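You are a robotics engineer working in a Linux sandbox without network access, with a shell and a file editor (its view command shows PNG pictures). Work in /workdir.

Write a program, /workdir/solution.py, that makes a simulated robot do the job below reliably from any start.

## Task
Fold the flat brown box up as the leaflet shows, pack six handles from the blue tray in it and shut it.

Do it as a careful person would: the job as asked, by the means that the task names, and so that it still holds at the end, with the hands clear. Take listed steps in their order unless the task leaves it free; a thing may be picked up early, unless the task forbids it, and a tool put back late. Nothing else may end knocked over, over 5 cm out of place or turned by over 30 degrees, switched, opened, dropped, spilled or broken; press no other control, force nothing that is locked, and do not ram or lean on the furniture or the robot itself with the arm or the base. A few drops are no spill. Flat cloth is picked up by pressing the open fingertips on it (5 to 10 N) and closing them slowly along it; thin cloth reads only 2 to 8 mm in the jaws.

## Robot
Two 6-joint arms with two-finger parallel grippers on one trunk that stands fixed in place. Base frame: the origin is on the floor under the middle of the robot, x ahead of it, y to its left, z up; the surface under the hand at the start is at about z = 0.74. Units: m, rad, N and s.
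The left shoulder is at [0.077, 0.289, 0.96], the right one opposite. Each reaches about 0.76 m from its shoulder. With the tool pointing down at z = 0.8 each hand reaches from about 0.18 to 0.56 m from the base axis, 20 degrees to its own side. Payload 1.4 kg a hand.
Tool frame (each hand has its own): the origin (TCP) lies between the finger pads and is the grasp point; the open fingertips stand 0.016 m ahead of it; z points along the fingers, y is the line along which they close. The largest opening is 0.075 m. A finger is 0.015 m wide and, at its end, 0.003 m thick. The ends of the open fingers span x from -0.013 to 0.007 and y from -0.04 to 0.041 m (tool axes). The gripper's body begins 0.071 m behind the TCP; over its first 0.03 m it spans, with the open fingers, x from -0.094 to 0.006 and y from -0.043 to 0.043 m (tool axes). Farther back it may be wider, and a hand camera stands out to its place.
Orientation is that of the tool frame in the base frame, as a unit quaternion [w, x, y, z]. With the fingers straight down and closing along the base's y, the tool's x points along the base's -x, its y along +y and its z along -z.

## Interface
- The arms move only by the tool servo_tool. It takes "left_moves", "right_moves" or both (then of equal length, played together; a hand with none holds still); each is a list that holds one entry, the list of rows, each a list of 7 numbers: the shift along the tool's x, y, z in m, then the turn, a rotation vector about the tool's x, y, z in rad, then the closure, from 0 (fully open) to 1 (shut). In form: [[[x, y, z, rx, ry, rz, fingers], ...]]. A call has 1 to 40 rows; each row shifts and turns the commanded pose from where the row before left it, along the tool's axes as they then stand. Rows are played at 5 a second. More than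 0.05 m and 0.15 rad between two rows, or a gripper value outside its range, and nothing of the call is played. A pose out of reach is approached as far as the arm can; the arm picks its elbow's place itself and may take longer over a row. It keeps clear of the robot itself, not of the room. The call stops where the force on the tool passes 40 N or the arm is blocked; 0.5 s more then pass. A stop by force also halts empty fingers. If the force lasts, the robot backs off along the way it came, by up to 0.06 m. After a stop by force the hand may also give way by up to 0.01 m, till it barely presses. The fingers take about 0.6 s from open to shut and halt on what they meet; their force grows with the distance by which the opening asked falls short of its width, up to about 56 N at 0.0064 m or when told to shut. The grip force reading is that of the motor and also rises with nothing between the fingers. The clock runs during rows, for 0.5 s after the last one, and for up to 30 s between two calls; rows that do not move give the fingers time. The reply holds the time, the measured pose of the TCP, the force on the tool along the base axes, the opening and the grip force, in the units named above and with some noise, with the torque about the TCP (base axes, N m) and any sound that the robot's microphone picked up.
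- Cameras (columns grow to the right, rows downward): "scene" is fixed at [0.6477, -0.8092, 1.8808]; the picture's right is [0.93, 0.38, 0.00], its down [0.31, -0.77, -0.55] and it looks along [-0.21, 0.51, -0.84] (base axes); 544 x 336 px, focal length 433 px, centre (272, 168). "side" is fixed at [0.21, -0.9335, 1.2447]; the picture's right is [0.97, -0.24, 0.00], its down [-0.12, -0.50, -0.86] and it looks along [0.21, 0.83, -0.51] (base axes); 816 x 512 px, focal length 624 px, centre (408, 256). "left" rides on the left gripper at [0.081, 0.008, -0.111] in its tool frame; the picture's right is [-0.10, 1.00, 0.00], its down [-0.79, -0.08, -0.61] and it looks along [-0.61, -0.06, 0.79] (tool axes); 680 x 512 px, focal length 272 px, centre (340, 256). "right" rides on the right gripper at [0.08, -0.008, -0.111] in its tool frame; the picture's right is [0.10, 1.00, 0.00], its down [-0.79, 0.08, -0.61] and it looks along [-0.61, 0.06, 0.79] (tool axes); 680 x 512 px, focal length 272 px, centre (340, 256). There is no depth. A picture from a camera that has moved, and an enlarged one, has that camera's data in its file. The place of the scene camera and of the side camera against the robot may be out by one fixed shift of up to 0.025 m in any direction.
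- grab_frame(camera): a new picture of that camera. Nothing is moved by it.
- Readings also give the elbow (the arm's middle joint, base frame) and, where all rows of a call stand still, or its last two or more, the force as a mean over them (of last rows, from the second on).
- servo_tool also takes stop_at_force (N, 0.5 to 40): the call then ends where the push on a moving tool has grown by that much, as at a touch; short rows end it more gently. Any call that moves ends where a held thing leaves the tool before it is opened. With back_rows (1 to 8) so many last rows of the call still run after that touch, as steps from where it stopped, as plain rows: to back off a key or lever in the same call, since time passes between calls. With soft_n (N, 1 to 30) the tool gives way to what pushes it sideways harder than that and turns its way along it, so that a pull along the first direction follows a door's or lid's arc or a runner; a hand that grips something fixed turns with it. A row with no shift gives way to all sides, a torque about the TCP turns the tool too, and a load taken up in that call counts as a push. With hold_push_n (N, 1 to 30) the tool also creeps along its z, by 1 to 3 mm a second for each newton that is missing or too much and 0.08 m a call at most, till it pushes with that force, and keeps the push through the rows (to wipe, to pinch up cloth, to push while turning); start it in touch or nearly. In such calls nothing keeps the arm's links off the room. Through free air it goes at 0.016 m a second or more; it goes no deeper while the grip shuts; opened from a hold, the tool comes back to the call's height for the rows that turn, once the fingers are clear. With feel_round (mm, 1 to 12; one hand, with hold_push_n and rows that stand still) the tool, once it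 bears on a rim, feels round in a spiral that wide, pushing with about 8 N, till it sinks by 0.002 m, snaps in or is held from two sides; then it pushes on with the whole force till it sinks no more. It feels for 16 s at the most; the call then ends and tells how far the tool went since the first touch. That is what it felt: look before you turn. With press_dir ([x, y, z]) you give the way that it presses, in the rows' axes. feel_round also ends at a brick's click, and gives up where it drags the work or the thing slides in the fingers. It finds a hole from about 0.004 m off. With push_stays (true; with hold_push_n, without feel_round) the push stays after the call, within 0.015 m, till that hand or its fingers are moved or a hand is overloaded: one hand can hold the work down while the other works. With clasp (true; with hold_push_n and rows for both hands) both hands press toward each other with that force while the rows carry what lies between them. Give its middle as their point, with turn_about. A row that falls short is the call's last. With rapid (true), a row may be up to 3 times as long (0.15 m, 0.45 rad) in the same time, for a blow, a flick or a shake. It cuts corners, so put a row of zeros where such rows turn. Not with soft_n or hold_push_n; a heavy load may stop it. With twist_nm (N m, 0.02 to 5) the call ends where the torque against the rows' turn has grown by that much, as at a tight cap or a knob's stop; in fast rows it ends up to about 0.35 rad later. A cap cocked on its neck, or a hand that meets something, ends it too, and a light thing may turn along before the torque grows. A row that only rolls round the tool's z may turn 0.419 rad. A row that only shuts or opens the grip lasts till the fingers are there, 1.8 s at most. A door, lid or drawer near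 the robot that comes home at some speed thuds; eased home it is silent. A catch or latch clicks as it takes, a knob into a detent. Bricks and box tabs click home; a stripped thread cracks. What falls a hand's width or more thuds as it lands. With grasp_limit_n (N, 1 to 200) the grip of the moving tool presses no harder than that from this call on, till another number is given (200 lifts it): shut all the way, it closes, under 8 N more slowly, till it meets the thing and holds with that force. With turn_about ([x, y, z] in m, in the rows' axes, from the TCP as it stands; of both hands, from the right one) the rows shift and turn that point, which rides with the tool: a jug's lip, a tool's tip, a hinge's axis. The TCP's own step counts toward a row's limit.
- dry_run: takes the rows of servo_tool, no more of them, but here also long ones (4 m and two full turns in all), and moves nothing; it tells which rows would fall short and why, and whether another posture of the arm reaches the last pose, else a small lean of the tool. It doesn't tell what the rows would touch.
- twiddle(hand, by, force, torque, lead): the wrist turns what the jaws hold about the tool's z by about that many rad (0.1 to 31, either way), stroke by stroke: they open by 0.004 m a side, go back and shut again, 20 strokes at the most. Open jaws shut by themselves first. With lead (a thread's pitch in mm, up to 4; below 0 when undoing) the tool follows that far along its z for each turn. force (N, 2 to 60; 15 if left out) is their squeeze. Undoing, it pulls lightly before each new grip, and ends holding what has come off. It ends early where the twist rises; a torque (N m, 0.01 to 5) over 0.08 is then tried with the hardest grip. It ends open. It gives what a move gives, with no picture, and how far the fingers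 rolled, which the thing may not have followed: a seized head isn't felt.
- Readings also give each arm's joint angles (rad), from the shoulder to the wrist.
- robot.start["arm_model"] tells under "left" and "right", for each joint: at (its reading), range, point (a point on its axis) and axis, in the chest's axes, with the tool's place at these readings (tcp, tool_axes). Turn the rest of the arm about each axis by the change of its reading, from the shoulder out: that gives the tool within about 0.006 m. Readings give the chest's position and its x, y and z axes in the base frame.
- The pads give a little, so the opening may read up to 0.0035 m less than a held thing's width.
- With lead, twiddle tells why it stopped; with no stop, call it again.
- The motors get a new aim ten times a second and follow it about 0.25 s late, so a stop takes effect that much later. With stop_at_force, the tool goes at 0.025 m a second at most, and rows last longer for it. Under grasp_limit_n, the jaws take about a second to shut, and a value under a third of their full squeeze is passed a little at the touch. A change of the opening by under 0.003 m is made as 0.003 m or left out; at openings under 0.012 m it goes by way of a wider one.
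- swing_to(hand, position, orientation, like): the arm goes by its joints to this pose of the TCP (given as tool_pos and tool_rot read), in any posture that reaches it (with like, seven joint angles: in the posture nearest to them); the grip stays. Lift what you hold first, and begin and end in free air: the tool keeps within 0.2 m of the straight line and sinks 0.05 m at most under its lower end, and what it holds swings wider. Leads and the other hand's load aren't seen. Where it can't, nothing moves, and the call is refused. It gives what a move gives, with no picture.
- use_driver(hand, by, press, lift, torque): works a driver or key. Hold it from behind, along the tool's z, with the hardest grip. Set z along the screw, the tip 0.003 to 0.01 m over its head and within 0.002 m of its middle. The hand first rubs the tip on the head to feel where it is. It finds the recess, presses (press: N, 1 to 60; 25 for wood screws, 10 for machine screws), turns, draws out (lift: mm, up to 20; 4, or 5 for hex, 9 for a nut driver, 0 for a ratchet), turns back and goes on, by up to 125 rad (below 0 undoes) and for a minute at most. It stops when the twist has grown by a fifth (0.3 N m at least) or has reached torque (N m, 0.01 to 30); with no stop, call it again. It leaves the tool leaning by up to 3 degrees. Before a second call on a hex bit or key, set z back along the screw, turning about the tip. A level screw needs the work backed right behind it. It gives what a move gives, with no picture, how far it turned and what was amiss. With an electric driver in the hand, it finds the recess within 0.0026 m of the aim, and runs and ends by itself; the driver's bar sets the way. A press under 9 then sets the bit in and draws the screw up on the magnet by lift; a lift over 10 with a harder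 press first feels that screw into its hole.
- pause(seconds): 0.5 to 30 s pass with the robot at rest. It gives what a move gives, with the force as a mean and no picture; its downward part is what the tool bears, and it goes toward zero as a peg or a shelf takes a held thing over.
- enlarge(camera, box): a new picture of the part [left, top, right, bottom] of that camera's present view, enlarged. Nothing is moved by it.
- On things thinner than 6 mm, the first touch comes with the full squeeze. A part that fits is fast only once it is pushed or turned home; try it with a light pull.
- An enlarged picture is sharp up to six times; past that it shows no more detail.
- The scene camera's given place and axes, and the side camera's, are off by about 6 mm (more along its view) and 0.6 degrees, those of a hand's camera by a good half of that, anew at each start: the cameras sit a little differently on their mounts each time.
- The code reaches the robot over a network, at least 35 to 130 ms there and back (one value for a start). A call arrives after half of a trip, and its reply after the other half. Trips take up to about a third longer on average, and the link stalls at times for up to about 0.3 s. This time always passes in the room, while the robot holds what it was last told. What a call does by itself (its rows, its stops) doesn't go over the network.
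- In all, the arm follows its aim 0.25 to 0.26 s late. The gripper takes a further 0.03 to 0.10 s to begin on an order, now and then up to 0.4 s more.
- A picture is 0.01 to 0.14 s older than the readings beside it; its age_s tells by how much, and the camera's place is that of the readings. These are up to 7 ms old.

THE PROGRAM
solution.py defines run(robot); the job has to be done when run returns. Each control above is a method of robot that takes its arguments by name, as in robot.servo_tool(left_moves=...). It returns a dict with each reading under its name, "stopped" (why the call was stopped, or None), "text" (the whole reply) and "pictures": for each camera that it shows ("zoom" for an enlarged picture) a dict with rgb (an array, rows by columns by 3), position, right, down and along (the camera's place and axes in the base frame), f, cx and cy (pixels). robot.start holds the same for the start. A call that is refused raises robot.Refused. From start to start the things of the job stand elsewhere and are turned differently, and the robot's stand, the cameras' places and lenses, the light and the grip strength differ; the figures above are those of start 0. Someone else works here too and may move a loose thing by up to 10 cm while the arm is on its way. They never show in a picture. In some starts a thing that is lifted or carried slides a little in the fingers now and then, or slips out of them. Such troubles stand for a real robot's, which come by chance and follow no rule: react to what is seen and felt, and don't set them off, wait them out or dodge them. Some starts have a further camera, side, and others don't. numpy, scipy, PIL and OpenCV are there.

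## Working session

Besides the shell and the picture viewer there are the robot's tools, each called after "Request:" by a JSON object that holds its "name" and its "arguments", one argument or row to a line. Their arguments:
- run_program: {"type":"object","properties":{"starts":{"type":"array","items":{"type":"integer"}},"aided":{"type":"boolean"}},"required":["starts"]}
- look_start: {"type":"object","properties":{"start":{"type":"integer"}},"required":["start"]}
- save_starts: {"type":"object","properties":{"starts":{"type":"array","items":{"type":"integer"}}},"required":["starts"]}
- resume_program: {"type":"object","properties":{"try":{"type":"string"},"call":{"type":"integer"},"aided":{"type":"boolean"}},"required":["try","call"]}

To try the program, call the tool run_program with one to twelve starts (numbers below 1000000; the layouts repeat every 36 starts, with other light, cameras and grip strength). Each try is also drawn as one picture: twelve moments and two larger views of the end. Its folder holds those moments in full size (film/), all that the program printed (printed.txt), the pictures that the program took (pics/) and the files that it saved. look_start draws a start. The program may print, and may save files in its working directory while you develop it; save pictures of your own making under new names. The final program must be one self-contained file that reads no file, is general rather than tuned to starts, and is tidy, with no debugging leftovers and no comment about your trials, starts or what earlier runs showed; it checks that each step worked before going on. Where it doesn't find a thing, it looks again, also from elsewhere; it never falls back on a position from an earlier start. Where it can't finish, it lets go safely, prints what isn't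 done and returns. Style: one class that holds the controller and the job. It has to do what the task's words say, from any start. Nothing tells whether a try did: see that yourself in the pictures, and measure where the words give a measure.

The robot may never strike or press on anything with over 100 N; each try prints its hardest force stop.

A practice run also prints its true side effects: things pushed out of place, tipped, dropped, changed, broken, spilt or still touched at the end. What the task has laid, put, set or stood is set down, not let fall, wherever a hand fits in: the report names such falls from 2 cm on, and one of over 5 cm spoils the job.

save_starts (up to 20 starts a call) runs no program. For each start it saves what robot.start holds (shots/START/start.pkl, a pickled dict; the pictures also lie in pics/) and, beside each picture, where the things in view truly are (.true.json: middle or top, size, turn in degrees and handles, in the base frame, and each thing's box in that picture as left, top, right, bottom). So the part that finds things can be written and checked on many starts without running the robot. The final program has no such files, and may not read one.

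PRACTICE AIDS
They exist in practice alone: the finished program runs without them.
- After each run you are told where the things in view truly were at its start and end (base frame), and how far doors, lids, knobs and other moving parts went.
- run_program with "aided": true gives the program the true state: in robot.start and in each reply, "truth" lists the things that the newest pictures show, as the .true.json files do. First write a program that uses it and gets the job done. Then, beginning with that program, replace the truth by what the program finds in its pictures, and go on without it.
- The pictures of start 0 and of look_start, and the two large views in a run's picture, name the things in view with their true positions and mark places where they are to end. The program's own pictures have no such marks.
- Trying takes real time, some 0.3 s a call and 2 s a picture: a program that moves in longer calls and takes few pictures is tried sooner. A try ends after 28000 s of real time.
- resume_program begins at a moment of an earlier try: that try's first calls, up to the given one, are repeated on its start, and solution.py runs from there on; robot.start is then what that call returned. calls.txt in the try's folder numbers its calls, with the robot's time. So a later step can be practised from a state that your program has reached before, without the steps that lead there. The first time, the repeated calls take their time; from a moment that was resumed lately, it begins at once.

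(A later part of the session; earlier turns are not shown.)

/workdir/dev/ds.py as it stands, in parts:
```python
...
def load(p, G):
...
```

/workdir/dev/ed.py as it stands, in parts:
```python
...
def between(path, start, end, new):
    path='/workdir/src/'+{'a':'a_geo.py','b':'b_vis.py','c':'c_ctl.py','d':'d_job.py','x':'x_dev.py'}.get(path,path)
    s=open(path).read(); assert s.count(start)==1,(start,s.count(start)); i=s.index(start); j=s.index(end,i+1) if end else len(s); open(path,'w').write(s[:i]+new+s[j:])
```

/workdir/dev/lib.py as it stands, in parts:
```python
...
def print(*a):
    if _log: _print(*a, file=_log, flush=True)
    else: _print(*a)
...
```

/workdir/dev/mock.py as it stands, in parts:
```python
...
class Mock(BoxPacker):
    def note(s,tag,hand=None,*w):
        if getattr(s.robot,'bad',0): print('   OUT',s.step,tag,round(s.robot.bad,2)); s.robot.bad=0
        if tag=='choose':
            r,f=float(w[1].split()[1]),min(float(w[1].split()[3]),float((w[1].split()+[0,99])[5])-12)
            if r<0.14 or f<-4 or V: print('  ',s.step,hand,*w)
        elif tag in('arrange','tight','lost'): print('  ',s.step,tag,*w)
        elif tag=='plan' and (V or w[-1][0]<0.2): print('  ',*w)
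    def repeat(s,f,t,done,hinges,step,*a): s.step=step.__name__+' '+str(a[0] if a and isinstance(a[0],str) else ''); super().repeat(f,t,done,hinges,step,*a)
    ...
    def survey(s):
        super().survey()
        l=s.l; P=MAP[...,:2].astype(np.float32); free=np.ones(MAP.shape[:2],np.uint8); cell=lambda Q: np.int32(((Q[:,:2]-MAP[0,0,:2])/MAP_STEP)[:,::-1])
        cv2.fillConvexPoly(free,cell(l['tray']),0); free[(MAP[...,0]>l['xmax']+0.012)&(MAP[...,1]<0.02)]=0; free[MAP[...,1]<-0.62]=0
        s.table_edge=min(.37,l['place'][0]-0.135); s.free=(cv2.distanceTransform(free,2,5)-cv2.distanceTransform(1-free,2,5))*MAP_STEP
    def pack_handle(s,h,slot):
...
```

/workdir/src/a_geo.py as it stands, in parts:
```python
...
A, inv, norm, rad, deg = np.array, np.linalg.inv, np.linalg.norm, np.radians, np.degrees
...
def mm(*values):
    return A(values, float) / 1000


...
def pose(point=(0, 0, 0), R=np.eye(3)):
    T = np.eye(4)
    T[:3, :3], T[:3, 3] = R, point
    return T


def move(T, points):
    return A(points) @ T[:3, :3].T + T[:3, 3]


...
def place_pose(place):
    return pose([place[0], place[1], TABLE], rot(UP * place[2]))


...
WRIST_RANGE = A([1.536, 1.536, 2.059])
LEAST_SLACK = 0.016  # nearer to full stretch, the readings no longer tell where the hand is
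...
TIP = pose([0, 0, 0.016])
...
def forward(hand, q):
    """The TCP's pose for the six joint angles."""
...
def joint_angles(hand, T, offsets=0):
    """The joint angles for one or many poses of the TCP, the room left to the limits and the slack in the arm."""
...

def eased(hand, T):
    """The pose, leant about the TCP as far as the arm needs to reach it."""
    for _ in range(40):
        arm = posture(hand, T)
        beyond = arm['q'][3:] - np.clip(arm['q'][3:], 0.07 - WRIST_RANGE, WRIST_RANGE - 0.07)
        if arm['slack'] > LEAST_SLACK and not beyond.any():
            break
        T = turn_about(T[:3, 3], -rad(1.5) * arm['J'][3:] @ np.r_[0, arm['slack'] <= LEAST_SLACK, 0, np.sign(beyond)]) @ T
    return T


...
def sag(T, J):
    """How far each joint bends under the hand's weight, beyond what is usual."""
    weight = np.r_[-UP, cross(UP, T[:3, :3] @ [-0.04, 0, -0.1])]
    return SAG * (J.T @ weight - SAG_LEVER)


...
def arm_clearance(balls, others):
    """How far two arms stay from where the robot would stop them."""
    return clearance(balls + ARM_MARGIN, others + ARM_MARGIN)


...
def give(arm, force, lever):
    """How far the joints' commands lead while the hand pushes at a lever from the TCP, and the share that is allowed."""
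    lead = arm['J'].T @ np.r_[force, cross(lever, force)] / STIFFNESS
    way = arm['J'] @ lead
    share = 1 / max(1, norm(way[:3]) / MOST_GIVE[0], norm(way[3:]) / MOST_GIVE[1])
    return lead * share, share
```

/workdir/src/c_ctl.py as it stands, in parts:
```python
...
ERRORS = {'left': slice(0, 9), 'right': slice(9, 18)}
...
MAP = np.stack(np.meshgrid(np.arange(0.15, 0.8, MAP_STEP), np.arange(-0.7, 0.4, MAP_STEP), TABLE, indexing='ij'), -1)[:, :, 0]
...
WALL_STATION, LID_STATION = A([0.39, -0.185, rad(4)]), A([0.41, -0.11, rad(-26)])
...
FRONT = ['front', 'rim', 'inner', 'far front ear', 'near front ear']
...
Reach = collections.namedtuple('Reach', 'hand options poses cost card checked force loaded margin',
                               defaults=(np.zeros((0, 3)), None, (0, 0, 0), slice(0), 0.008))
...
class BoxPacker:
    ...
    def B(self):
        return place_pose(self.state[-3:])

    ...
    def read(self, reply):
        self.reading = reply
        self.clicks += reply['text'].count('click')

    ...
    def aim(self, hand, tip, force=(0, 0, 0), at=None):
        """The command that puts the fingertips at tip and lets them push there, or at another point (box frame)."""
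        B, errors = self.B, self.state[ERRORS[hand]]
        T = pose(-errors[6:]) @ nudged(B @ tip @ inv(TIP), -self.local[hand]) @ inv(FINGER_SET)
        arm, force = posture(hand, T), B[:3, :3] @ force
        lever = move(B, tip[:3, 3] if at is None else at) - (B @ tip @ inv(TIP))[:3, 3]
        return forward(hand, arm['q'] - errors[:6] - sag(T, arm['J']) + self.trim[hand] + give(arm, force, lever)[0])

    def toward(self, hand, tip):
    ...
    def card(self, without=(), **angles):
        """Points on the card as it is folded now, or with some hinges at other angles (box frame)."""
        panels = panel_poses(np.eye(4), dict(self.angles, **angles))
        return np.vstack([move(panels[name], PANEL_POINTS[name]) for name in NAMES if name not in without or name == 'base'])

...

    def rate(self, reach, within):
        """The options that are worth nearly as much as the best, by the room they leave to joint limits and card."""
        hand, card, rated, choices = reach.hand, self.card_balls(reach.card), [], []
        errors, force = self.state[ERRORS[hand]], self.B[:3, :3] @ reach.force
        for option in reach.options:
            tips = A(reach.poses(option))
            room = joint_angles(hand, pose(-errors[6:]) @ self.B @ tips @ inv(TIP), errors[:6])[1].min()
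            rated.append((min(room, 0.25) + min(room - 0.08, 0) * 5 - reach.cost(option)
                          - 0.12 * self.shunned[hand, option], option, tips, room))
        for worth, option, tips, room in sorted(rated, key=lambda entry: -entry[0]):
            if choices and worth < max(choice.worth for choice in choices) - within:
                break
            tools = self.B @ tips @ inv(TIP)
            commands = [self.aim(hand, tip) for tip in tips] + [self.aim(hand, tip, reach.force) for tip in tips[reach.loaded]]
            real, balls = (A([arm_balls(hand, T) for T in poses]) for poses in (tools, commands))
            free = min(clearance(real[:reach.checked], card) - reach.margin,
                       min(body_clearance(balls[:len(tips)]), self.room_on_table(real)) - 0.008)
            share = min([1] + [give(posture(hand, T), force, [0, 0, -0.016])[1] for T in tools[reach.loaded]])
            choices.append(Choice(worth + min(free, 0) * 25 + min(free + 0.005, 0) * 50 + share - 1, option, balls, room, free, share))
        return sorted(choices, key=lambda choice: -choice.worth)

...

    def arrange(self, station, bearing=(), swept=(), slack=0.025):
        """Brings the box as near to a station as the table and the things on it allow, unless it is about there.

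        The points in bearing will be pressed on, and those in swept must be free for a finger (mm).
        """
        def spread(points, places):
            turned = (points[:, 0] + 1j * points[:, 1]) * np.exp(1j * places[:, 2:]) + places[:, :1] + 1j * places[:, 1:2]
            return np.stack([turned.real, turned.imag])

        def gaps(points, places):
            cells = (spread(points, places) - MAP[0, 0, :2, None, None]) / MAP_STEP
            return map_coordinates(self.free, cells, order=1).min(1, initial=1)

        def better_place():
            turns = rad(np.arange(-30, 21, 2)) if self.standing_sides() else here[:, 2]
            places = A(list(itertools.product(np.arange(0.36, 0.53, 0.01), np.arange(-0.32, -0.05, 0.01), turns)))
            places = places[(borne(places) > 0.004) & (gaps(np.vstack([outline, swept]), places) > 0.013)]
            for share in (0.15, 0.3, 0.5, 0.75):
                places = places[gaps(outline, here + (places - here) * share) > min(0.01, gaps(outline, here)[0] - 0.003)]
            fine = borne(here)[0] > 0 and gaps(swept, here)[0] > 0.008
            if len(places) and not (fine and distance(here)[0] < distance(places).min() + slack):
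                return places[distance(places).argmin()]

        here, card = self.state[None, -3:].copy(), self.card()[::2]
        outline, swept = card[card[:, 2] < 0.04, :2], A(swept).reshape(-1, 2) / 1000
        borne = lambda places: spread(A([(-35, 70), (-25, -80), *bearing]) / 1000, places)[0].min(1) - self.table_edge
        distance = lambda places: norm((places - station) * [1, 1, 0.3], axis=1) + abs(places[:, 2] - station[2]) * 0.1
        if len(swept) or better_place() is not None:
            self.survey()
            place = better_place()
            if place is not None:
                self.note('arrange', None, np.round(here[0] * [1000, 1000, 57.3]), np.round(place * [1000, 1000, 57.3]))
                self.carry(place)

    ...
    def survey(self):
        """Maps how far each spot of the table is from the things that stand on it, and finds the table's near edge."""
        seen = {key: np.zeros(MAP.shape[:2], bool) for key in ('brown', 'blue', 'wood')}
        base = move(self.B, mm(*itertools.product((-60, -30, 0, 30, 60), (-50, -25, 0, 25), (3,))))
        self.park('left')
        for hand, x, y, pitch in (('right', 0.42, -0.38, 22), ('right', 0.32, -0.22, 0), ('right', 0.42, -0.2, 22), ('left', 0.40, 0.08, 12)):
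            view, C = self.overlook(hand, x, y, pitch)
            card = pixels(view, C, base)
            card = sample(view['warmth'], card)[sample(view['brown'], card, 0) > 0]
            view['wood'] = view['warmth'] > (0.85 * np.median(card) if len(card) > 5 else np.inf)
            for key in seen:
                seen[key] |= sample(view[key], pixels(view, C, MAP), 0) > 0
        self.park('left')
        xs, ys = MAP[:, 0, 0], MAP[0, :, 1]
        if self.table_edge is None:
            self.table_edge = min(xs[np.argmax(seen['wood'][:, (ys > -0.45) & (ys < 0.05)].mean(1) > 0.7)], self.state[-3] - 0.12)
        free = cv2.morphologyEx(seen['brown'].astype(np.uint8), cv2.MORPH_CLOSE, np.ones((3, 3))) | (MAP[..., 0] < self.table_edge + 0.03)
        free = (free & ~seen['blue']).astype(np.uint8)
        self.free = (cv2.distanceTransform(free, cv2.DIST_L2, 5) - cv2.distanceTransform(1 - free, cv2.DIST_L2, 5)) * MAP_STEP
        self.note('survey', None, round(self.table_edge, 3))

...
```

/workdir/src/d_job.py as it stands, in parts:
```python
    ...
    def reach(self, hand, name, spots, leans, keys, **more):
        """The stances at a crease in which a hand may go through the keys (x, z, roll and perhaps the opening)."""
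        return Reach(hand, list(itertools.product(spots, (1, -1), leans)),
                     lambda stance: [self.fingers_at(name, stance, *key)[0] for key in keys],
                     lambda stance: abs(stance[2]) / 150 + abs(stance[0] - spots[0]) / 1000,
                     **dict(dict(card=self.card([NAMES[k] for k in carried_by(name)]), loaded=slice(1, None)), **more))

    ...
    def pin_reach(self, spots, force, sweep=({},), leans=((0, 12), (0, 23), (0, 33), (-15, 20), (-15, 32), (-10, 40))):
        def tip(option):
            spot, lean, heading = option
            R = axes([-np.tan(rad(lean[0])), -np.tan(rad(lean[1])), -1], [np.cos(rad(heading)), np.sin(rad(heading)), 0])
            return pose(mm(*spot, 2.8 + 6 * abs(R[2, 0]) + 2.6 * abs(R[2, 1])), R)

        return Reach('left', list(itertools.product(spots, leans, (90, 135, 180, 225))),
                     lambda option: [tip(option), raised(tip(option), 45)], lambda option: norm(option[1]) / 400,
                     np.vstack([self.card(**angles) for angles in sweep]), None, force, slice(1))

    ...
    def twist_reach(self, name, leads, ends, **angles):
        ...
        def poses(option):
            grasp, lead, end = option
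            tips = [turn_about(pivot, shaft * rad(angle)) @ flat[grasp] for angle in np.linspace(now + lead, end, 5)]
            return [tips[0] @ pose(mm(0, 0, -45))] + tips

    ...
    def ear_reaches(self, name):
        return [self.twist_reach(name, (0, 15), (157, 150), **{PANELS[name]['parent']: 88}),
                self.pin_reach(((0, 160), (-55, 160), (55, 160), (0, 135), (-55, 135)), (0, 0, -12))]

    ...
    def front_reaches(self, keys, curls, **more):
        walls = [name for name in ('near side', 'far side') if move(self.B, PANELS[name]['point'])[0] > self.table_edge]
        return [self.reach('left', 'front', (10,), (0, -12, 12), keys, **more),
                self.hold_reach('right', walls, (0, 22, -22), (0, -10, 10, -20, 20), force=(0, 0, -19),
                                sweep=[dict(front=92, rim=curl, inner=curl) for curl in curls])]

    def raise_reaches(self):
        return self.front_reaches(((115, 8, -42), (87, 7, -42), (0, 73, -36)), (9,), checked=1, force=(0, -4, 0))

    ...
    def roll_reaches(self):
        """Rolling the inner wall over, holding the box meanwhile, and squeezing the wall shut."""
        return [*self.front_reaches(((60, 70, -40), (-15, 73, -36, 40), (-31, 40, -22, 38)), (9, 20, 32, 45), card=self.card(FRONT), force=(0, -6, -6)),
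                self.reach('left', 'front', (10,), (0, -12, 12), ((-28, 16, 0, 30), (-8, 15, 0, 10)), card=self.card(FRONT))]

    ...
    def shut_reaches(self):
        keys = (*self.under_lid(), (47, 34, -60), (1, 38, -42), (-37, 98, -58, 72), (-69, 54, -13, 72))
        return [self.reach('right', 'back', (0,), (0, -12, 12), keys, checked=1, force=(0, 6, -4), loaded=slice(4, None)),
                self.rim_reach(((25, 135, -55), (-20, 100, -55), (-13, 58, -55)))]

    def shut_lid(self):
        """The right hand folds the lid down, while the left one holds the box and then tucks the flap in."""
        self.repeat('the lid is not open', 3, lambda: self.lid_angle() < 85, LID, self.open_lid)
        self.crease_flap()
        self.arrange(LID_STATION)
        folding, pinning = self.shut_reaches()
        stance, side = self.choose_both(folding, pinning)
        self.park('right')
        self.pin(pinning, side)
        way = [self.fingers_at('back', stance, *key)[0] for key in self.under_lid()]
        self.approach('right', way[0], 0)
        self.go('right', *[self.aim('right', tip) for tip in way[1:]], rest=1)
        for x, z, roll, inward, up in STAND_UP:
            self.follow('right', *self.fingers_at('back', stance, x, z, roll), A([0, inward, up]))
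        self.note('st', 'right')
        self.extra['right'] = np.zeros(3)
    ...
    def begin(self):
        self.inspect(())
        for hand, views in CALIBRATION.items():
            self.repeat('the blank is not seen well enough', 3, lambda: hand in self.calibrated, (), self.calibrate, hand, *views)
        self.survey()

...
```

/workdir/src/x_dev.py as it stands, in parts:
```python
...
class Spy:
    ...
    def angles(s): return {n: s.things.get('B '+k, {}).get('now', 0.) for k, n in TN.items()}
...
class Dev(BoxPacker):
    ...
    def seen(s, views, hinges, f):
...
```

View /tmp/m.png

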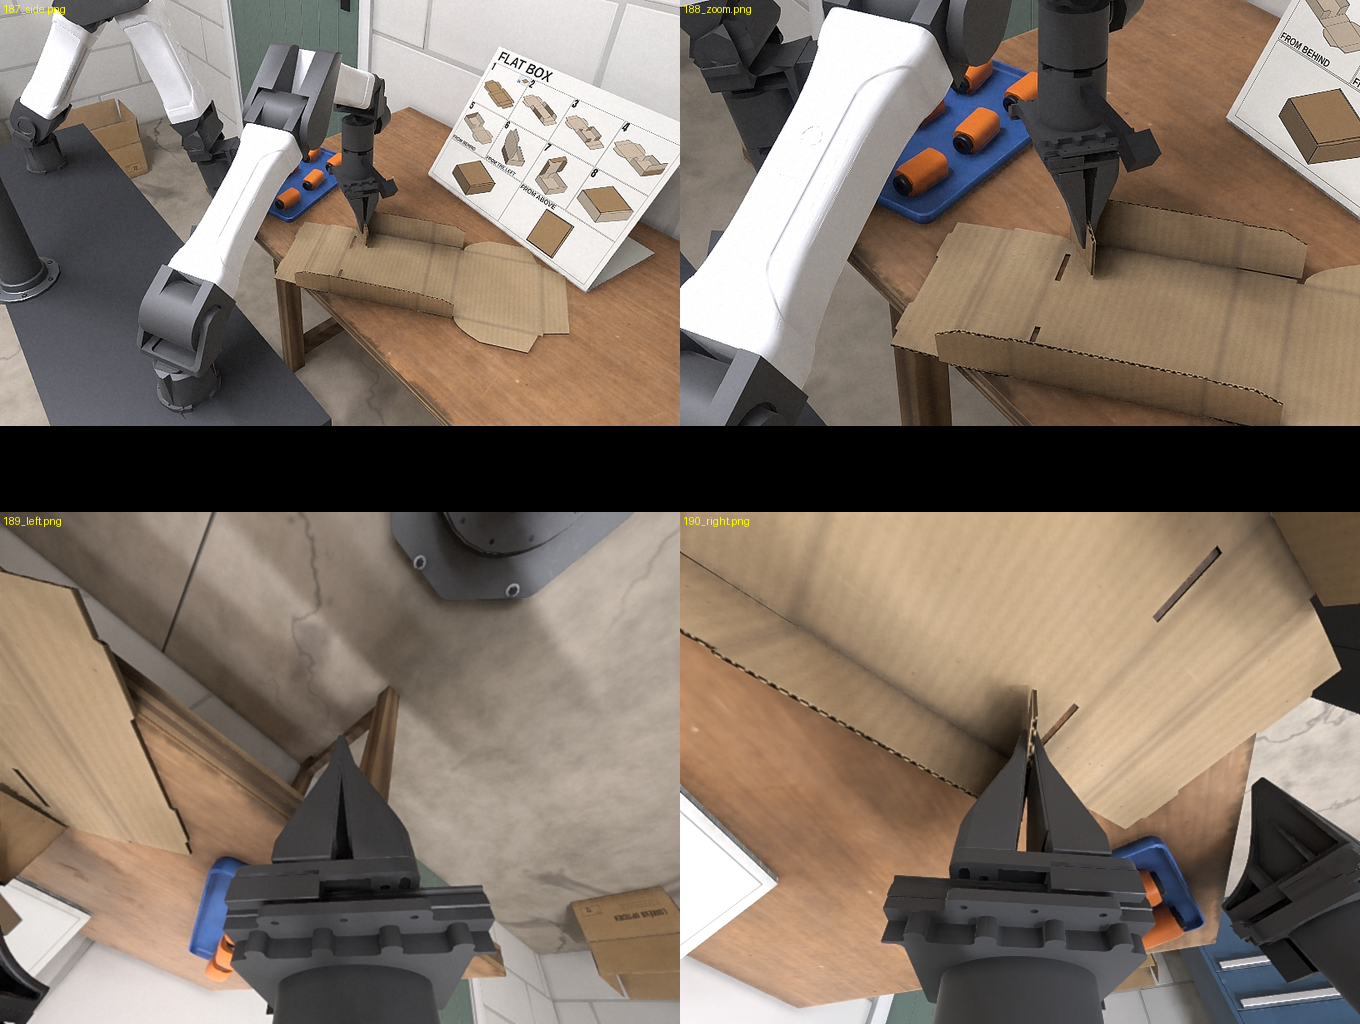

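```bash
cd /workdir; grep -B2 "out of reach, appr" runs/08[3-9]*/log.txt runs/09*/log.txt | grep -v "^--" | cut -c1-230 | sed 's/hand out of reach, approached as far as the arm can//' | head -40; grep -h "survey" runs/093*/log.txt runs/089*/log.txt | sort | uniq -c; python3 - <<'E'
import pickle,numpy as np
L=pickle.load(open('/workdir/dev/lay.pkl','rb'))
print(L.keys() if isinstance(L,dict) else len(L))
for i in range(20): print(i, np.round(L[i]['place']*[1000,1000,57.3]), np.round(L[i]['tray'][:,:2].mean(0),2), round(L[i]['xmax'],2))
E
```

```text
runs/083_start0/log.txt-   choose right (((107, -200), -1, 0), 0, 80) room -0.44 free -0 apart 2 share 1.00
runs/083_start0/log.txt-   choose left ((-25, 35), (-28, 14), 180) room 0.91 free -8 apart 2 share 1.00
runs/083_start0/log.txt:   NOTE 423 left : row 17 (row 17: the arm would meet the other arm; short by 0.018 m and 0.0 rad)
runs/083_start0/log.txt-   lost  out of reach
runs/083_start0/log.txt:   NOTE 424 right : row 1 (row 1: the arm would meet the other arm; short by 0.039 m and 0.052 rad)
runs/083_start0/log.txt-   choose left (0, 1, -12) room 0.44 free 31 apart 60 share 1.00
runs/083_start0/log.txt-pinned  l #635 [-2 74 48] F -2 1 14  
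runs/083_start0/log.txt:   NOTE 637 right : row 1 (row 1: the arm would meet the robot's body; short by 0.014 m and 0.0 rad)
runs/083_start0/log.txt-   choose left (0, 1, -12) room 0.44 free 31 apart 60 share 1.00
runs/083_start0/log.txt-pinned  l #655 [-1 74 49] F 1 0 12  
runs/083_start0/log.txt:   NOTE 657 right : row 1 (row 1: the arm would meet the robot's body; short by 0.017 m and 0.0 rad)
runs/083_start0/log.txt-   choose left (0, 1, -12) room 0.45 free 31 apart 61 share 1.00
runs/083_start0/log.txt-pinned  l #674 [-1 74 49] F 1 -1 13  
runs/083_start0/log.txt:   NOTE 676 right : row 1 (row 1: the arm would meet the robot's body; short by 0.017 m and 0.0 rad)
runs/083_start0/log.txt-   choose left (0, 1, -12) room 0.44 free 31 apart 60 share 1.00
runs/083_start0/log.txt-pinned  l #694 [-1 73 49] F 2 0 15  
runs/083_start0/log.txt:   NOTE 696 right : row 1 (row 1: the arm would meet the robot's body; short by 0.017 m and 0.0 rad)
runs/083_start0/log.txt-   choose left (0, 1, -12) room 0.45 free 31 apart 61 share 1.00
runs/083_start0/log.txt-pinned  l #712 [-1 75 49] F 1 -1 13  
runs/083_start0/log.txt:   NOTE 714 right : row 1 (row 1: the arm would meet the robot's body; short by 0.015 m and 0.0 rad)
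runs/083_start19/log.txt-   choose right (((107, -200), -1, 0), 0, 80) room -0.49 free -0 apart 3 share 1.00
runs/083_start19/log.txt-   choose left ((-25, 35), (-28, 14), 180) room 0.90 free -8 apart 3 share 1.00
runs/083_start19/log.txt:   NOTE 388 left : row 20 (row 20: the arm would meet the other arm; short by 0.015 m and 0.0 rad)
runs/083_start19/log.txt-   lost  out of reach
runs/083_start19/log.txt:   NOTE 389 left : row 1 (row 1: the arm would meet the other arm; short by 0.007 m and 0.0 rad)
runs/083_start3/log.txt-   choose right (((107, -200), -1, 0), 20, 90) room -0.39 free 7 apart 15 share 1.00
runs/083_start3/log.txt-   choose left ((-25, 15), (-28, 14), 180) room 0.72 free -0 apart 15 share 1.00
runs/083_start3/log.txt:   NOTE 378 right : row 16 (row 16: joint 4 at its end (1 is at the shoulder); short by 0.019 m and 0.07 rad)
runs/083_start3/log.txt-   choose left ((25, 15), (-15, 20), 180) room 0.18 free 2 apart -73 share 1.00
runs/083_start3/log.txt-   tight  left -33
runs/083_start3/log.txt:   NOTE 686 left : row 15 (row 15: the arm would meet the other arm; short by 0.01 m and 0.017 rad)
runs/083_start3/log.txt-pinned  l #699 [-27 15 3] F -0 1 14  
runs/083_start3/log.txt-pinch   r #706 flap [0 -122 196|0 -120 196] F -0 0 -0 gap 2.0 g 51 
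runs/083_start3/log.txt:   NOTE 707 right : row 12 (row 12: joint 4 at its end (1 is at the shoulder); short by 0.005 m and 0.14 rad)
runs/083_start3/log.txt-   lost  out of reach
runs/083_start3/log.txt:   NOTE 709 left : row 2 (row 2: the arm would meet the other arm; short by 0.036 m and 0.0 rad)
runs/083_start3/log.txt-   lost  while clearing
runs/083_start3/log.txt:   NOTE 711 left : row 2 (row 2: the arm would meet the other arm; short by 0.036 m and 0.0 rad)
runs/083_start3/log.txt-pinned  l #734 [-22 14 0] F 1 -1 12  
runs/083_start3/log.txt-pinch   r #739 flap [1 -164 181|1 -162 180] F 0 -0 -0 gap 2.0 g 51 
     59    survey  0.23
     13    survey  0.235
     16    survey  0.275
      8    survey  0.28
      9    survey  0.32
     35    survey  0.325
      2    survey  0.37
dict_keys([0, 1, 2, 3, 4, 5, 6, 7, 8, 9, 10, 11, 12, 13, 14, 15, 16, 17, 18, 19])
0 [ 385. -231.    0.] [0.46 0.07] 0.52
1 [ 520. -174.   -9.] [0.53 0.15] 0.67
2 [ 499. -175.  -13.] [0.49 0.11] 0.65
3 [ 418. -295.    0.] [0.44 0.08] 0.55
4 [368. -62. -18.] [0.47 0.25] 0.53
5 [ 430. -170.    0.] [0.42 0.14] 0.56
6 [ 475. -174.   19.] [0.58 0.11] 0.67
7 [ 405. -168.   13.] [0.46 0.1 ] 0.58
8 [ 441. -203.  -14.] [0.44 0.11] 0.6
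9 [ 412. -144.  -23.] [0.48 0.2 ] 0.58
10 [ 405. -232.   -9.] [0.52 0.03] 0.55
11 [ 354. -103.    3.] [0.41 0.2 ] 0.49
12 [395. -96.   4.] [0.49 0.19] 0.53
13 [ 506. -150.  -13.] [0.56 0.14] 0.66
14 [ 506. -101.   -3.] [0.58 0.22] 0.64
15 [ 403. -123.    8.] [0.44 0.16] 0.56
16 [ 447. -228.  -13.] [0.46 0.1 ] 0.6
17 [ 473. -205.    3.] [0.58 0.11] 0.61
18 [ 377. -239.    3.] [0.4 0.1] 0.52
19 [ 409. -238.   22.] [0.48 0.11] 0.61
```

```bash
cd /workdir; python3 - <<'E'
import sys; sys.path.insert(0,'/workdir/dev'); from ed import *
# pin spots
sub('d', '''        return Reach('left', list(itertools.product(spots, leans, (90, 135, 180, 225))),
''', '''        inland = {spot: move(self.B, mm(*spot, 0))[0] - self.table_edge for spot in spots}
        spots = [spot for spot in spots if inland[spot] >= min(0.022, max(inland.values()))]
        return Reach('left', list(itertools.product(spots, leans, (90, 135, 180, 225))),
''')
sub('d', "self.pin_reach(((0, 160), (-55, 160), (55, 160), (0, 135), (-55, 135)), (0, 0, -12))]",
         "self.pin_reach(((0, 160), (-55, 160), (-35, 163), (-15, 163), (55, 160), (0, 135), (-55, 135)), (0, 0, -12))]")
sub('d', "for angle in np.linspace(now + lead, end, 5)]", "for angle in np.linspace(now + lead, end, 7)]")
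# commands within reach
sub('a', '''def eased(hand, T):
    """The pose, leant about the TCP as far as the arm needs to reach it."""
''', '''def eased(hand, T, slack=LEAST_SLACK, room=0.07):
    """The pose, leant about the TCP as far as the arm needs to reach it."""
''')
sub('a', "0.07 - WRIST_RANGE, WRIST_RANGE - 0.07)", "room - WRIST_RANGE, WRIST_RANGE - room)")
sub('a', "if arm['slack'] > LEAST_SLACK and", "if arm['slack'] > slack and")
sub('a', "arm['slack'] <= LEAST_SLACK", "arm['slack'] <= slack")
sub('c', '''        return forward(hand, arm['q'] - errors[:6] - sag(T, arm['J']) + self.trim[hand] + give(arm, force, lever)[0])
''', '''        q = arm['q'] - errors[:6] - sag(T, arm['J']) + self.trim[hand] + give(arm, force, lever)[0]
        return eased(hand, forward(hand, q), LEAST_SLACK / 2, 0.01)
''')
# reach-aware stations
sub('c', "def arrange(self, station, bearing=(), swept=(), slack=0.025):", "def arrange(self, station, bearing=(), swept=(), reaches=(), slack=0.025):")
sub('c', '''        The points in bearing will be pressed on, and those in swept must be free for a finger (mm).
''', '''        The points in bearing will be pressed on, those in swept must be free for a finger (mm), and the arms need room for the reaches.
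''')
sub('c', '''        def better_place():
            turns''', '''        def distance(places):
            boxes = A([place_pose(place) for place in places])[:, None, None]
            rooms = [self.room(reach.hand, boxes @ [reach.poses(option) for option in reach.options]).max(1) for reach in reaches]
            strain = sum(np.maximum(0.22 - room, 0) for room in rooms)
            return norm((places - station) * [1, 1, 0.3], axis=1) + abs(places[:, 2] - station[2]) * 0.1 + 0.6 * strain

        def better_place():
            turns''')
sub('c', '''            if len(places) and not (fine and distance(here)[0] < distance(places).min() + slack):
                return places[distance(places).argmin()]
''', '''            distances = distance(np.vstack([here, places])) - slack * (np.arange(len(places) + 1) == 0) + np.r_[not fine, 0 * places[:, 0]] * 10
            if distances.argmin():
                return places[distances.argmin() - 1]
''')
sub('c', '''        distance = lambda places: norm((places - station) * [1, 1, 0.3], axis=1) + abs(places[:, 2] - station[2]) * 0.1
''', '')
sub('c', '''    def rate(self, reach, within):''', '''    def room(self, hand, tips):
        """The least room to its joints' limits that an arm has along a row of tip poses (base frame)."""
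        errors = self.state[ERRORS[hand]]
        return joint_angles(hand, pose(-errors[6:]) @ tips @ inv(TIP), errors[:6])[1].min(-1)

    def rate(self, reach, within):''')
sub('c', '''        errors, force = self.state[ERRORS[hand]], self.B[:3, :3] @ reach.force
''', '''        force = self.B[:3, :3] @ reach.force
''')
sub('c', '''            room = joint_angles(hand, pose(-errors[6:]) @ self.B @ tips @ inv(TIP), errors[:6])[1].min()
''', '''            room = self.room(hand, self.B @ tips)
''')
# the box's own contents are no obstacles
sub('c', '''        free = (free & ~seen['blue']).astype(np.uint8)
''', '''        within = (abs(move(inv(self.B), MAP)[..., :2]) < mm(100, 90)).all(2)
        free = ((free | within) & ~seen['blue']).astype(np.uint8)
''')
E
grep -n "arrange(" src/d_job.py; sed -n '/def arrange/,/def note/p' src/c_ctl.py
```

```text
170:        self.arrange(WALL_STATION, slack=0.025 if self.standing_sides() else 0.2)
268:        self.arrange(WALL_STATION, [(-88, 73), (-88, -73)] if 'near' in name else ())
279:        self.arrange(LID_STATION)
283:        self.arrange(LID_STATION)
306:        self.arrange(WALL_STATION, swept=[(u, 200) for u in (-30, -10, 10)], slack=0.09)
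333:        self.arrange(LID_STATION, swept=[(u, 100) for u in (-30, -10, 10)])
415:        self.arrange(LID_STATION, swept=[(0, -343), (0, 95)])
500:        self.arrange(LID_STATION)
669:            self.arrange(LID_STATION)
    def arrange(self, station, bearing=(), swept=(), reaches=(), slack=0.025):
        """Brings the box as near to a station as the table and the things on it allow, unless it is about there.

        The points in bearing will be pressed on, those in swept must be free for a finger (mm), and the arms need room for the reaches.
        """
        def spread(points, places):
            turned = (points[:, 0] + 1j * points[:, 1]) * np.exp(1j * places[:, 2:]) + places[:, :1] + 1j * places[:, 1:2]
            return np.stack([turned.real, turned.imag])

        def gaps(points, places):
            cells = (spread(points, places) - MAP[0, 0, :2, None, None]) / MAP_STEP
            return map_coordinates(self.free, cells, order=1).min(1, initial=1)

        def distance(places):
            boxes = A([place_pose(place) for place in places])[:, None, None]
            rooms = [self.room(reach.hand, boxes @ [reach.poses(option) for option in reach.options]).max(1) for reach in reaches]
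            strain = sum(np.maximum(0.22 - room, 0) for room in rooms)
            return norm((places - station) * [1, 1, 0.3], axis=1) + abs(places[:, 2] - station[2]) * 0.1 + 0.6 * strain

        def better_place():
            turns = rad(np.arange(-30, 21, 2)) if self.standing_sides() else here[:, 2]
            places = A(list(itertools.product(np.arange(0.36, 0.53, 0.01), np.arange(-0.32, -0.05, 0.01), turns)))
            places = places[(borne(places) > 0.004) & (gaps(np.vstack([outline, swept]), places) > 0.013)]
            for share in (0.15, 0.3, 0.5, 0.75):
                places = places[gaps(outline, here + (places - here) * share) > min(0.01, gaps(outline, here)[0] - 0.003)]
            fine = borne(here)[0] > 0 and gaps(swept, here)[0] > 0.008
            distances = distance(np.vstack([here, places])) - slack * (np.arange(len(places) + 1) == 0) + np.r_[not fine, 0 * places[:, 0]] * 10
            if distances.argmin():
                return places[distances.argmin() - 1]

        here, card = self.state[None, -3:].copy(), self.card()[::2]
        outline, swept = card[card[:, 2] < 0.04, :2], A(swept).reshape(-1, 2) / 1000
        borne = lambda places: spread(A([(-35, 70), (-25, -80), *bearing]) / 1000, places)[0].min(1) - self.table_edge
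        if len(swept) or better_place() is not None:
            self.survey()
            place = better_place()
            if place is not None:
                self.note('arrange', None, np.round(here[0] * [1000, 1000, 57.3]), np.round(place * [1000, 1000, 57.3]))
                self.carry(place)

    def note(self, *words):
```

```bash
cd /workdir; python3 - <<'E'
import sys; sys.path.insert(0,'/workdir/dev'); from ed import *
between('c', "            distances = distance(np.vstack([here, places]))", "\n        here, card = ", '''            if len(places):
                distances = distance(places)
                if not fine or distances.min() + slack < distance(here)[0]:
                    return places[distances.argmin()]
''')
sub('d', "self.arrange(WALL_STATION, swept=[(u, 200) for u in (-30, -10, 10)], slack=0.09)", "self.arrange(WALL_STATION, swept=[(u, 200) for u in (-30, -10, 10)], reaches=self.raise_reaches()[:1], slack=0.09)")
sub('d', "self.arrange(LID_STATION, swept=[(u, 100) for u in (-30, -10, 10)])", "self.arrange(LID_STATION, swept=[(u, 100) for u in (-30, -10, 10)], reaches=self.roll_reaches()[::2])")
sub('d', "self.arrange(LID_STATION, swept=[(0, -343), (0, 95)])", "self.arrange(LID_STATION, swept=[(0, -343), (0, 95)], reaches=(pushing, holding))")
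sub('d', '''        self.arrange(LID_STATION)
        folding, pinning = self.shut_reaches()
''', '''        folding, pinning = self.shut_reaches()
        self.arrange(LID_STATION, reaches=(folding, pinning))
''')
sub('d', "return [self.reach('left', 'front', (10,), (0, -12, 12), keys, **more),", "return [self.reach('left', 'front', (10,), (0, -12, 12, -20), keys, **more),")
sub('d', "self.reach('left', 'front', (10,), (0, -12, 12), ((-28, 16, 0, 30), (-8, 15, 0, 10)), card=self.card(FRONT))]", "self.reach('left', 'front', (10,), (0, -12, 12, -20), ((-28, 16, 0, 30), (-8, 9, 0, 10), (-8, 60, -10, 10)), card=self.card(FRONT))]")
sub('c', "np.arange(0.36, 0.53, 0.01)", "np.arange(0.34, 0.53, 0.01)")
E
python3 - <<'E'
s=open('/workdir/dev/mock.py').read()
s=s.replace("s.table_edge=min(.37,l['place'][0]-0.135)","s.table_edge=max([.23]+[e for e in (.275,.325,.37) if e<l['place'][0]-0.123])")
s=s.replace("if r<0.14 or f<-4 or V:","if r<0.14 or f<-4 or V and any(k in s.step for k in sys.argv[2].split(',')):").replace("tag=='plan' and (V or w[-1][0]<0.2)","tag=='plan' and w[-1][0]<0.2")
open('/workdir/dev/mock.py','w').write(s)
E
(OMP_NUM_THREADS=1 python3 dev/mock.py "[3,10]" front > /tmp/ma.txt 2>&1 &  OMP_NUM_THREADS=1 python3 dev/mock.py "[14,2]" front > /tmp/mb.txt 2>&1; wait); cat /tmp/ma.txt /tmp/mb.txt | cut -c1-170
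```

```text
3 [ 418. -295.    0.]
   fold_side far side arrange [ 418. -295.    0.] [ 400. -260.    4.]
   fold_ear far front ear right (((108.5, 111), 1, 0), 0, 157) room 0.30 free -3 apart 21 share 1.00
   fold_ear far front ear left ((-55, 160), (-15, 20), 225) room 0.33 free 5 apart 21 share 1.00
   fold_ear near front ear right (((-108.5, 111), -1, -12), 0, 157) room 0.69 free 1 apart 48 share 1.00
   fold_ear near front ear left ((55, 160), (0, 33), 135) room 0.32 free 16 apart 48 share 1.00
   raise_front  arrange [ 400. -260.    4.] [ 370. -270.    4.]
   raise_front  right ('far side', 0, 1, 0) room 0.35 free 16
   raise_front  left (10, 1, -12) room 0.74 free 2 apart 28 share 1.00
   raise_front  right ('near side', 0, -1, 0) room 0.54 free 16 apart 28 share 1.00
   roll_front  arrange [ 370. -270.    4.] [ 360. -200.  -20.]
   roll_front  right ('far side', 0, -1, 0) room 0.62 free 16
   roll_front  left (10, 1, -20) room 0.68 free 48 apart 30 share 1.00
   roll_front  right ('far side', -22, -1, 20) room 0.89 free 3 apart 30 share 1.00
   raise_lid  arrange [ 358. -207.  -20.] [ 380. -170.  -26.]
   fold_wing far wing right (((107, -200), -1, 30), 0, 151) room 0.07 free -5 apart 45 share 1.00
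   fold_wing near wing right (((-107, -231), 1, 15), 20, 90) room 0.30 free -13 apart 69 share 1.00
   fold_wing near wing right (((-107, -231), -1, 30), 0, 151) room 0.31 free -5 apart 41 share 1.00
   [ 0.383  0.153  0.757 -1.466] (37, -40) (np.float64(-0.14795447364600756), 'left', (np.float64(-1.4660765716752369), 0, 43), 43)
   calls 483 rows 3446 pics 109 166 s
10 [ 405. -232.   -9.]
   fold_side far side arrange [ 405. -232.   -9.] [ 390. -250.    4.]
   fold_ear far front ear right (((108.5, 111), 1, 0), 0, 157) room 0.27 free -3 apart 21 share 1.00
   fold_ear far front ear left ((-55, 160), (-15, 20), 225) room 0.32 free 10 apart 21 share 1.00
   fold_ear near front ear right (((-108.5, 111), -1, -12), 0, 157) room 0.66 free 1 apart 48 share 1.00
   fold_ear near front ear left ((55, 160), (0, 33), 135) room 0.43 free 16 apart 48 share 1.00
   raise_front  left (10, 1, -12) room 0.76 free 1 apart 28 share 1.00
   raise_front  right ('near side', 0, -1, 0) room 0.57 free 16 apart 28 share 1.00
   roll_front  arrange [ 390. -250.    4.] [ 380. -190.  -26.]
   roll_front  right ('far side', 0, -1, 0) room 0.37 free 16
   roll_front  left (10, 1, -20) room 0.53 free 48 apart 29 share 1.00
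   roll_front  right ('far side', -22, -1, 20) room 0.91 free 3 apart 29 share 1.00
   raise_lid  arrange [ 377. -197.  -26.] [ 390. -150.  -26.]
   fold_wing far wing right (((107, -200), -1, 30), 0, 151) room 0.13 free -5 apart 36 share 1.00
   fold_wing near wing right (((-107, -200), -1, 30), 20, 157) room 0.18 free -15 apart 27 share 1.00
   fold_wing near wing tight right -2
   [ 0.522  0.062  0.757 -0.035] (37, -40) (np.float64(0.17706508933531562), 'left', (np.float64(-0.03490658503988659), 0, 35), 35)
   calls 456 rows 3070 pics 104 150 s
14 [ 506. -101.   -3.]
   fold_side far side arrange [ 506. -101.   -3.] [ 420. -190.    4.]
   fold_ear far front ear right (((108.5, 111), 1, 0), 0, 157) room 0.17 free -3 apart 14 share 1.00
   fold_ear far front ear left ((-15, 163), (-15, 32), 225) room 0.61 free 22 apart 14 share 1.00
   fold_ear near back ear arrange [ 420. -190.    4.] [ 470. -190.    4.]
   fold_ear near front ear right (((-108.5, 111), -1, -12), 0, 157) room 0.56 free 1 apart 24 share 1.00
   fold_ear near front ear left ((0, 160), (0, 33), 180) room 0.52 free 30 apart 24 share 1.00
   raise_front  left (10, 1, 0) room 0.28 free 26 apart 31 share 1.00
   raise_front  right ('near side', 0, -1, 0) room 0.38 free 16 apart 31 share 1.00
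   roll_front  arrange [ 470. -190.    4.] [ 430. -110.  -24.]
   roll_front  right ('near side', 0, 1, 0) room 0.76 free 16
   roll_front  left (10, 1, -12) room 0.36 free 52 apart 27 share 1.00
   roll_front  right ('far side', -22, -1, 20) room 0.53 free 10 apart 27 share 1.00
   fold_wing far wing right (((107, -200), -1, 30), 10, 151) room 0.13 free -5 apart 43 share 1.00
   fold_wing near wing right (((-107, -231), -1, 30), 10, 151) room 0.19 free -5 apart 42 share 1.00
   calls 467 rows 3255 pics 108 193 s
2 [ 499. -175.  -13.]
   fold_side near side left ((0, 84), (-15, 32), 225) room 0.10 free 15 apart 22 share 0.71
   fold_side far side arrange [ 499. -175.  -13.] [ 420. -200.    4.]
   fold_ear far front ear right (((108.5, 111), 1, 0), 0, 157) room 0.19 free -3 apart -0 share 1.00
   fold_ear far front ear left ((-15, 163), (-15, 20), 225) room 0.53 free -0 apart -0 share 1.00
   fold_ear near back ear arrange [ 420. -200.    4.] [ 470. -200.    4.]
   fold_ear near front ear right (((-108.5, 111), -1, -12), 0, 157) room 0.59 free 1 apart 31 share 1.00
   fold_ear near front ear left ((55, 160), (-15, 32), 135) room 0.44 free 11 apart 31 share 1.00
   raise_front  arrange [ 470. -200.    4.] [ 420. -220.    4.]
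   raise_front  right ('near side', 0, 1, 0) room 0.77 free 16
   raise_front  left (10, 1, -12) room 0.77 free -0 apart 32 share 1.00
   raise_front  right ('far side', 0, 1, 0) room 0.27 free 16 apart 32 share 1.00
   roll_front  arrange [ 420. -220.    4.] [ 430. -160.  -24.]
   roll_front  right ('far side', 0, -1, 0) room 0.39 free 16
   roll_front  left (10, 1, -20) room 0.42 free 48 apart 28 share 1.00
   roll_front  right ('far side', -22, -1, 20) room 0.80 free 3 apart 28 share 1.00
   raise_lid  arrange [ 427. -167.  -24.] [ 430. -130.  -24.]
   fold_wing far wing right (((107, -200), -1, 30), 10, 151) room 0.12 free -5 apart 44 share 1.00
   fold_wing near wing right (((-107, -231), -1, 30), 20, 151) room 0.26 free -5 apart 41 share 1.00
   [0.402 0.122 0.757 0.349] (37, -40) (np.float64(0.06528933626657951), 'left', (np.float64(0.3490658503988659), 0, 24), 36)
   calls 485 rows 3360 pics 112 150 s
```

```bash
cd /workdir; cat > /tmp/do.py <<'E'
d.begin(); d.step='x'; d.angles.update({'near side':82,'far side':82})
for place in ((.42,-.19,4),(.42,-.2,4),(.44,-.2,4),(.46,-.2,4),(.42,-.21,-2)):
    d.state[-3:]=[place[0],place[1],rad(place[2])]
    tw=d.ear_reaches('far front ear')[0]
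    R=d.rate(tw,0.15)
    pin=d.pin_reach(((0,160),(-55,160),(-35,163),(-15,163),(-15,170),(-15,135)),(0,0,-12),leans=((0,33),(-15,32),(-10,40),(-25,25),(-30,35),(-20,42),(0,48),(-38,15)))
    P=d.rate(pin,0.5)
    out=sorted([(round(a.worth+b.worth,2),round(arm_clearance(a.balls,b.balls)*1000),a.option,round(a.room,2),b.option,round(b.room,2),round(b.free*1000),round(b.share,2)) for a in R[:2] for b in P],key=lambda e:-(e[0]+min(e[1]-25,0)/100*2))
    print(place); [print('   ',o) for o in out[:3]]
E
(DO="exec(open('/tmp/do.py').read())" OMP_NUM_THREADS=1 python3 dev/mock.py "[14]" > /tmp/ma.txt 2>&1 & DO="exec(open('/tmp/do.py').read())" OMP_NUM_THREADS=1 python3 dev/mock.py "[2]" > /tmp/mb.txt 2>&1; wait); cat /tmp/ma.txt /tmp/mb.txt
```

```text
14 [ 506. -101.   -3.]
(0.42, -0.19, 4)
    (np.float64(0.23), 26, (((108.5, 111), 1, 0), 0, 157), np.float64(0.17), ((-15, 170), (-20, 42), 225), np.float64(0.64), 13, 1)
    (np.float64(0.24), 22, (((108.5, 111), 1, 0), 0, 157), np.float64(0.17), ((-15, 170), (-25, 25), 225), np.float64(0.53), 29, np.float64(0.98))
    (np.float64(0.23), 22, (((108.5, 111), 1, 0), 0, 157), np.float64(0.17), ((-15, 163), (-20, 42), 225), np.float64(0.63), 13, np.float64(0.99))
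(0.42, -0.2, 4)
    (np.float64(0.24), 26, (((108.5, 111), 1, 0), 0, 157), np.float64(0.19), ((-15, 170), (-20, 42), 225), np.float64(0.62), 13, np.float64(0.99))
    (np.float64(0.25), 22, (((108.5, 111), 1, 0), 0, 157), np.float64(0.19), ((-15, 170), (-25, 25), 225), np.float64(0.52), 29, np.float64(0.97))
    (np.float64(0.27), 20, (((108.5, 111), 1, 0), 0, 157), np.float64(0.19), ((-15, 170), (-10, 40), 225), np.float64(0.67), 10, 1)
(0.44, -0.2, 4)
    (np.float64(0.3), 25, (((108.5, 111), 1, 0), 0, 157), np.float64(0.2), ((-35, 163), (-15, 32), 225), np.float64(0.59), 22, 1)
    (np.float64(0.28), 27, (((108.5, 111), 1, 0), 0, 157), np.float64(0.2), ((-35, 163), (-10, 40), 225), np.float64(0.65), 10, 1)
    (np.float64(0.26), 26, (((108.5, 111), 1, 0), 0, 157), np.float64(0.2), ((-15, 170), (-20, 42), 225), np.float64(0.65), 13, np.float64(0.99))
(0.46, -0.2, 4)
    (np.float64(0.04), 35, (((108.5, 111), 1, 0), 0, 157), np.float64(0.06), ((-55, 160), (-15, 32), 225), np.float64(0.58), 22, 1)
    (np.float64(0.04), 25, (((108.5, 111), 1, 0), 0, 157), np.float64(0.06), ((-35, 163), (-15, 32), 225), np.float64(0.61), 22, 1)
    (np.float64(0.03), 34, (((108.5, 111), 1, 0), 0, 157), np.float64(0.06), ((-55, 160), (-10, 40), 225), np.float64(0.64), 10, 1)
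(0.42, -0.21, -2)
    (np.float64(0.19), 28, (((108.5, 111), 1, 0), 0, 157), np.float64(0.13), ((-15, 170), (-20, 42), 225), np.float64(0.74), 13, 1)
    (np.float64(0.21), 23, (((108.5, 111), 1, 0), 0, 157), np.float64(0.13), ((-15, 170), (-25, 25), 225), np.float64(0.64), 29, np.float64(0.99))
    (np.float64(0.19), 23, (((108.5, 111), 1, 0), 0, 157), np.float64(0.13), ((-15, 163), (-20, 42), 225), np.float64(0.72), 13, 1)
   calls 14 rows 184 pics 12 10 s
2 [ 499. -175.  -13.]
(0.42, -0.19, 4)
    (np.float64(0.17), 22, (((108.5, 111), 1, 0), 0, 157), np.float64(0.17), ((-15, 170), (-25, 25), 225), np.float64(0.53), -3, np.float64(0.98))
    (np.float64(0.14), 21, (((108.5, 111), 1, 0), 0, 157), np.float64(0.17), ((-15, 170), (-38, 15), 225), np.float64(0.41), 5, np.float64(0.89))
    (np.float64(0.17), 15, (((108.5, 111), 1, 0), 0, 157), np.float64(0.17), ((-15, 163), (-25, 25), 225), np.float64(0.52), -3, np.float64(0.97))
(0.42, -0.2, 4)
    (np.float64(0.18), 22, (((108.5, 111), 1, 0), 0, 157), np.float64(0.19), ((-15, 170), (-25, 25), 225), np.float64(0.52), -3, np.float64(0.97))
    (np.float64(0.16), 21, (((108.5, 111), 1, 0), 0, 157), np.float64(0.19), ((-15, 170), (-38, 15), 225), np.float64(0.39), 6, np.float64(0.89))
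    (np.float64(0.17), 15, (((108.5, 111), 1, 0), 0, 157), np.float64(0.19), ((-15, 163), (-25, 25), 225), np.float64(0.5), -3, np.float64(0.96))
(0.44, -0.2, 4)
    (np.float64(0.21), 24, (((108.5, 111), 1, 0), 0, 157), np.float64(0.2), ((-35, 163), (-30, 35), 90), np.float64(0.96), 6, np.float64(0.94))
    (np.float64(0.19), 26, (((108.5, 111), 1, 0), 0, 157), np.float64(0.2), ((-35, 163), (-25, 25), 225), np.float64(0.5), -3, np.float64(0.96))
    (np.float64(0.17), 30, (((108.5, 111), 1, 0), 0, 157), np.float64(0.2), ((-35, 163), (-38, 15), 225), np.float64(0.38), 6, np.float64(0.88))
(0.46, -0.2, 4)
    (np.float64(0.04), 23, (((108.5, 111), 1, 0), 0, 157), np.float64(0.06), ((-55, 160), (-25, 25), 90), np.float64(1.17), 10, 1)
    (np.float64(-0.04), 41, (((108.5, 111), 1, 0), 0, 157), np.float64(0.06), ((-55, 160), (-30, 35), 90), np.float64(0.97), 6, np.float64(0.94))
    (np.float64(-0.05), 26, (((108.5, 111), 1, 0), 0, 157), np.float64(0.06), ((-55, 160), (-30, 35), 180), np.float64(0.96), 9, np.float64(0.93))
(0.42, -0.21, -2)
    (np.float64(0.14), 23, (((108.5, 111), 1, 0), 0, 157), np.float64(0.13), ((-15, 170), (-25, 25), 225), np.float64(0.64), -3, np.float64(0.99))
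    (np.float64(0.08), 22, (((108.5, 111), 1, 0), 0, 157), np.float64(0.13), ((-15, 170), (-38, 15), 225), np.float64(0.52), 5, np.float64(0.87))
    (np.float64(0.13), 16, (((108.5, 111), 1, 0), 0, 157), np.float64(0.13), ((-15, 163), (-25, 25), 225), np.float64(0.62), -3, np.float64(0.98))
   calls 14 rows 201 pics 12 15 s
```

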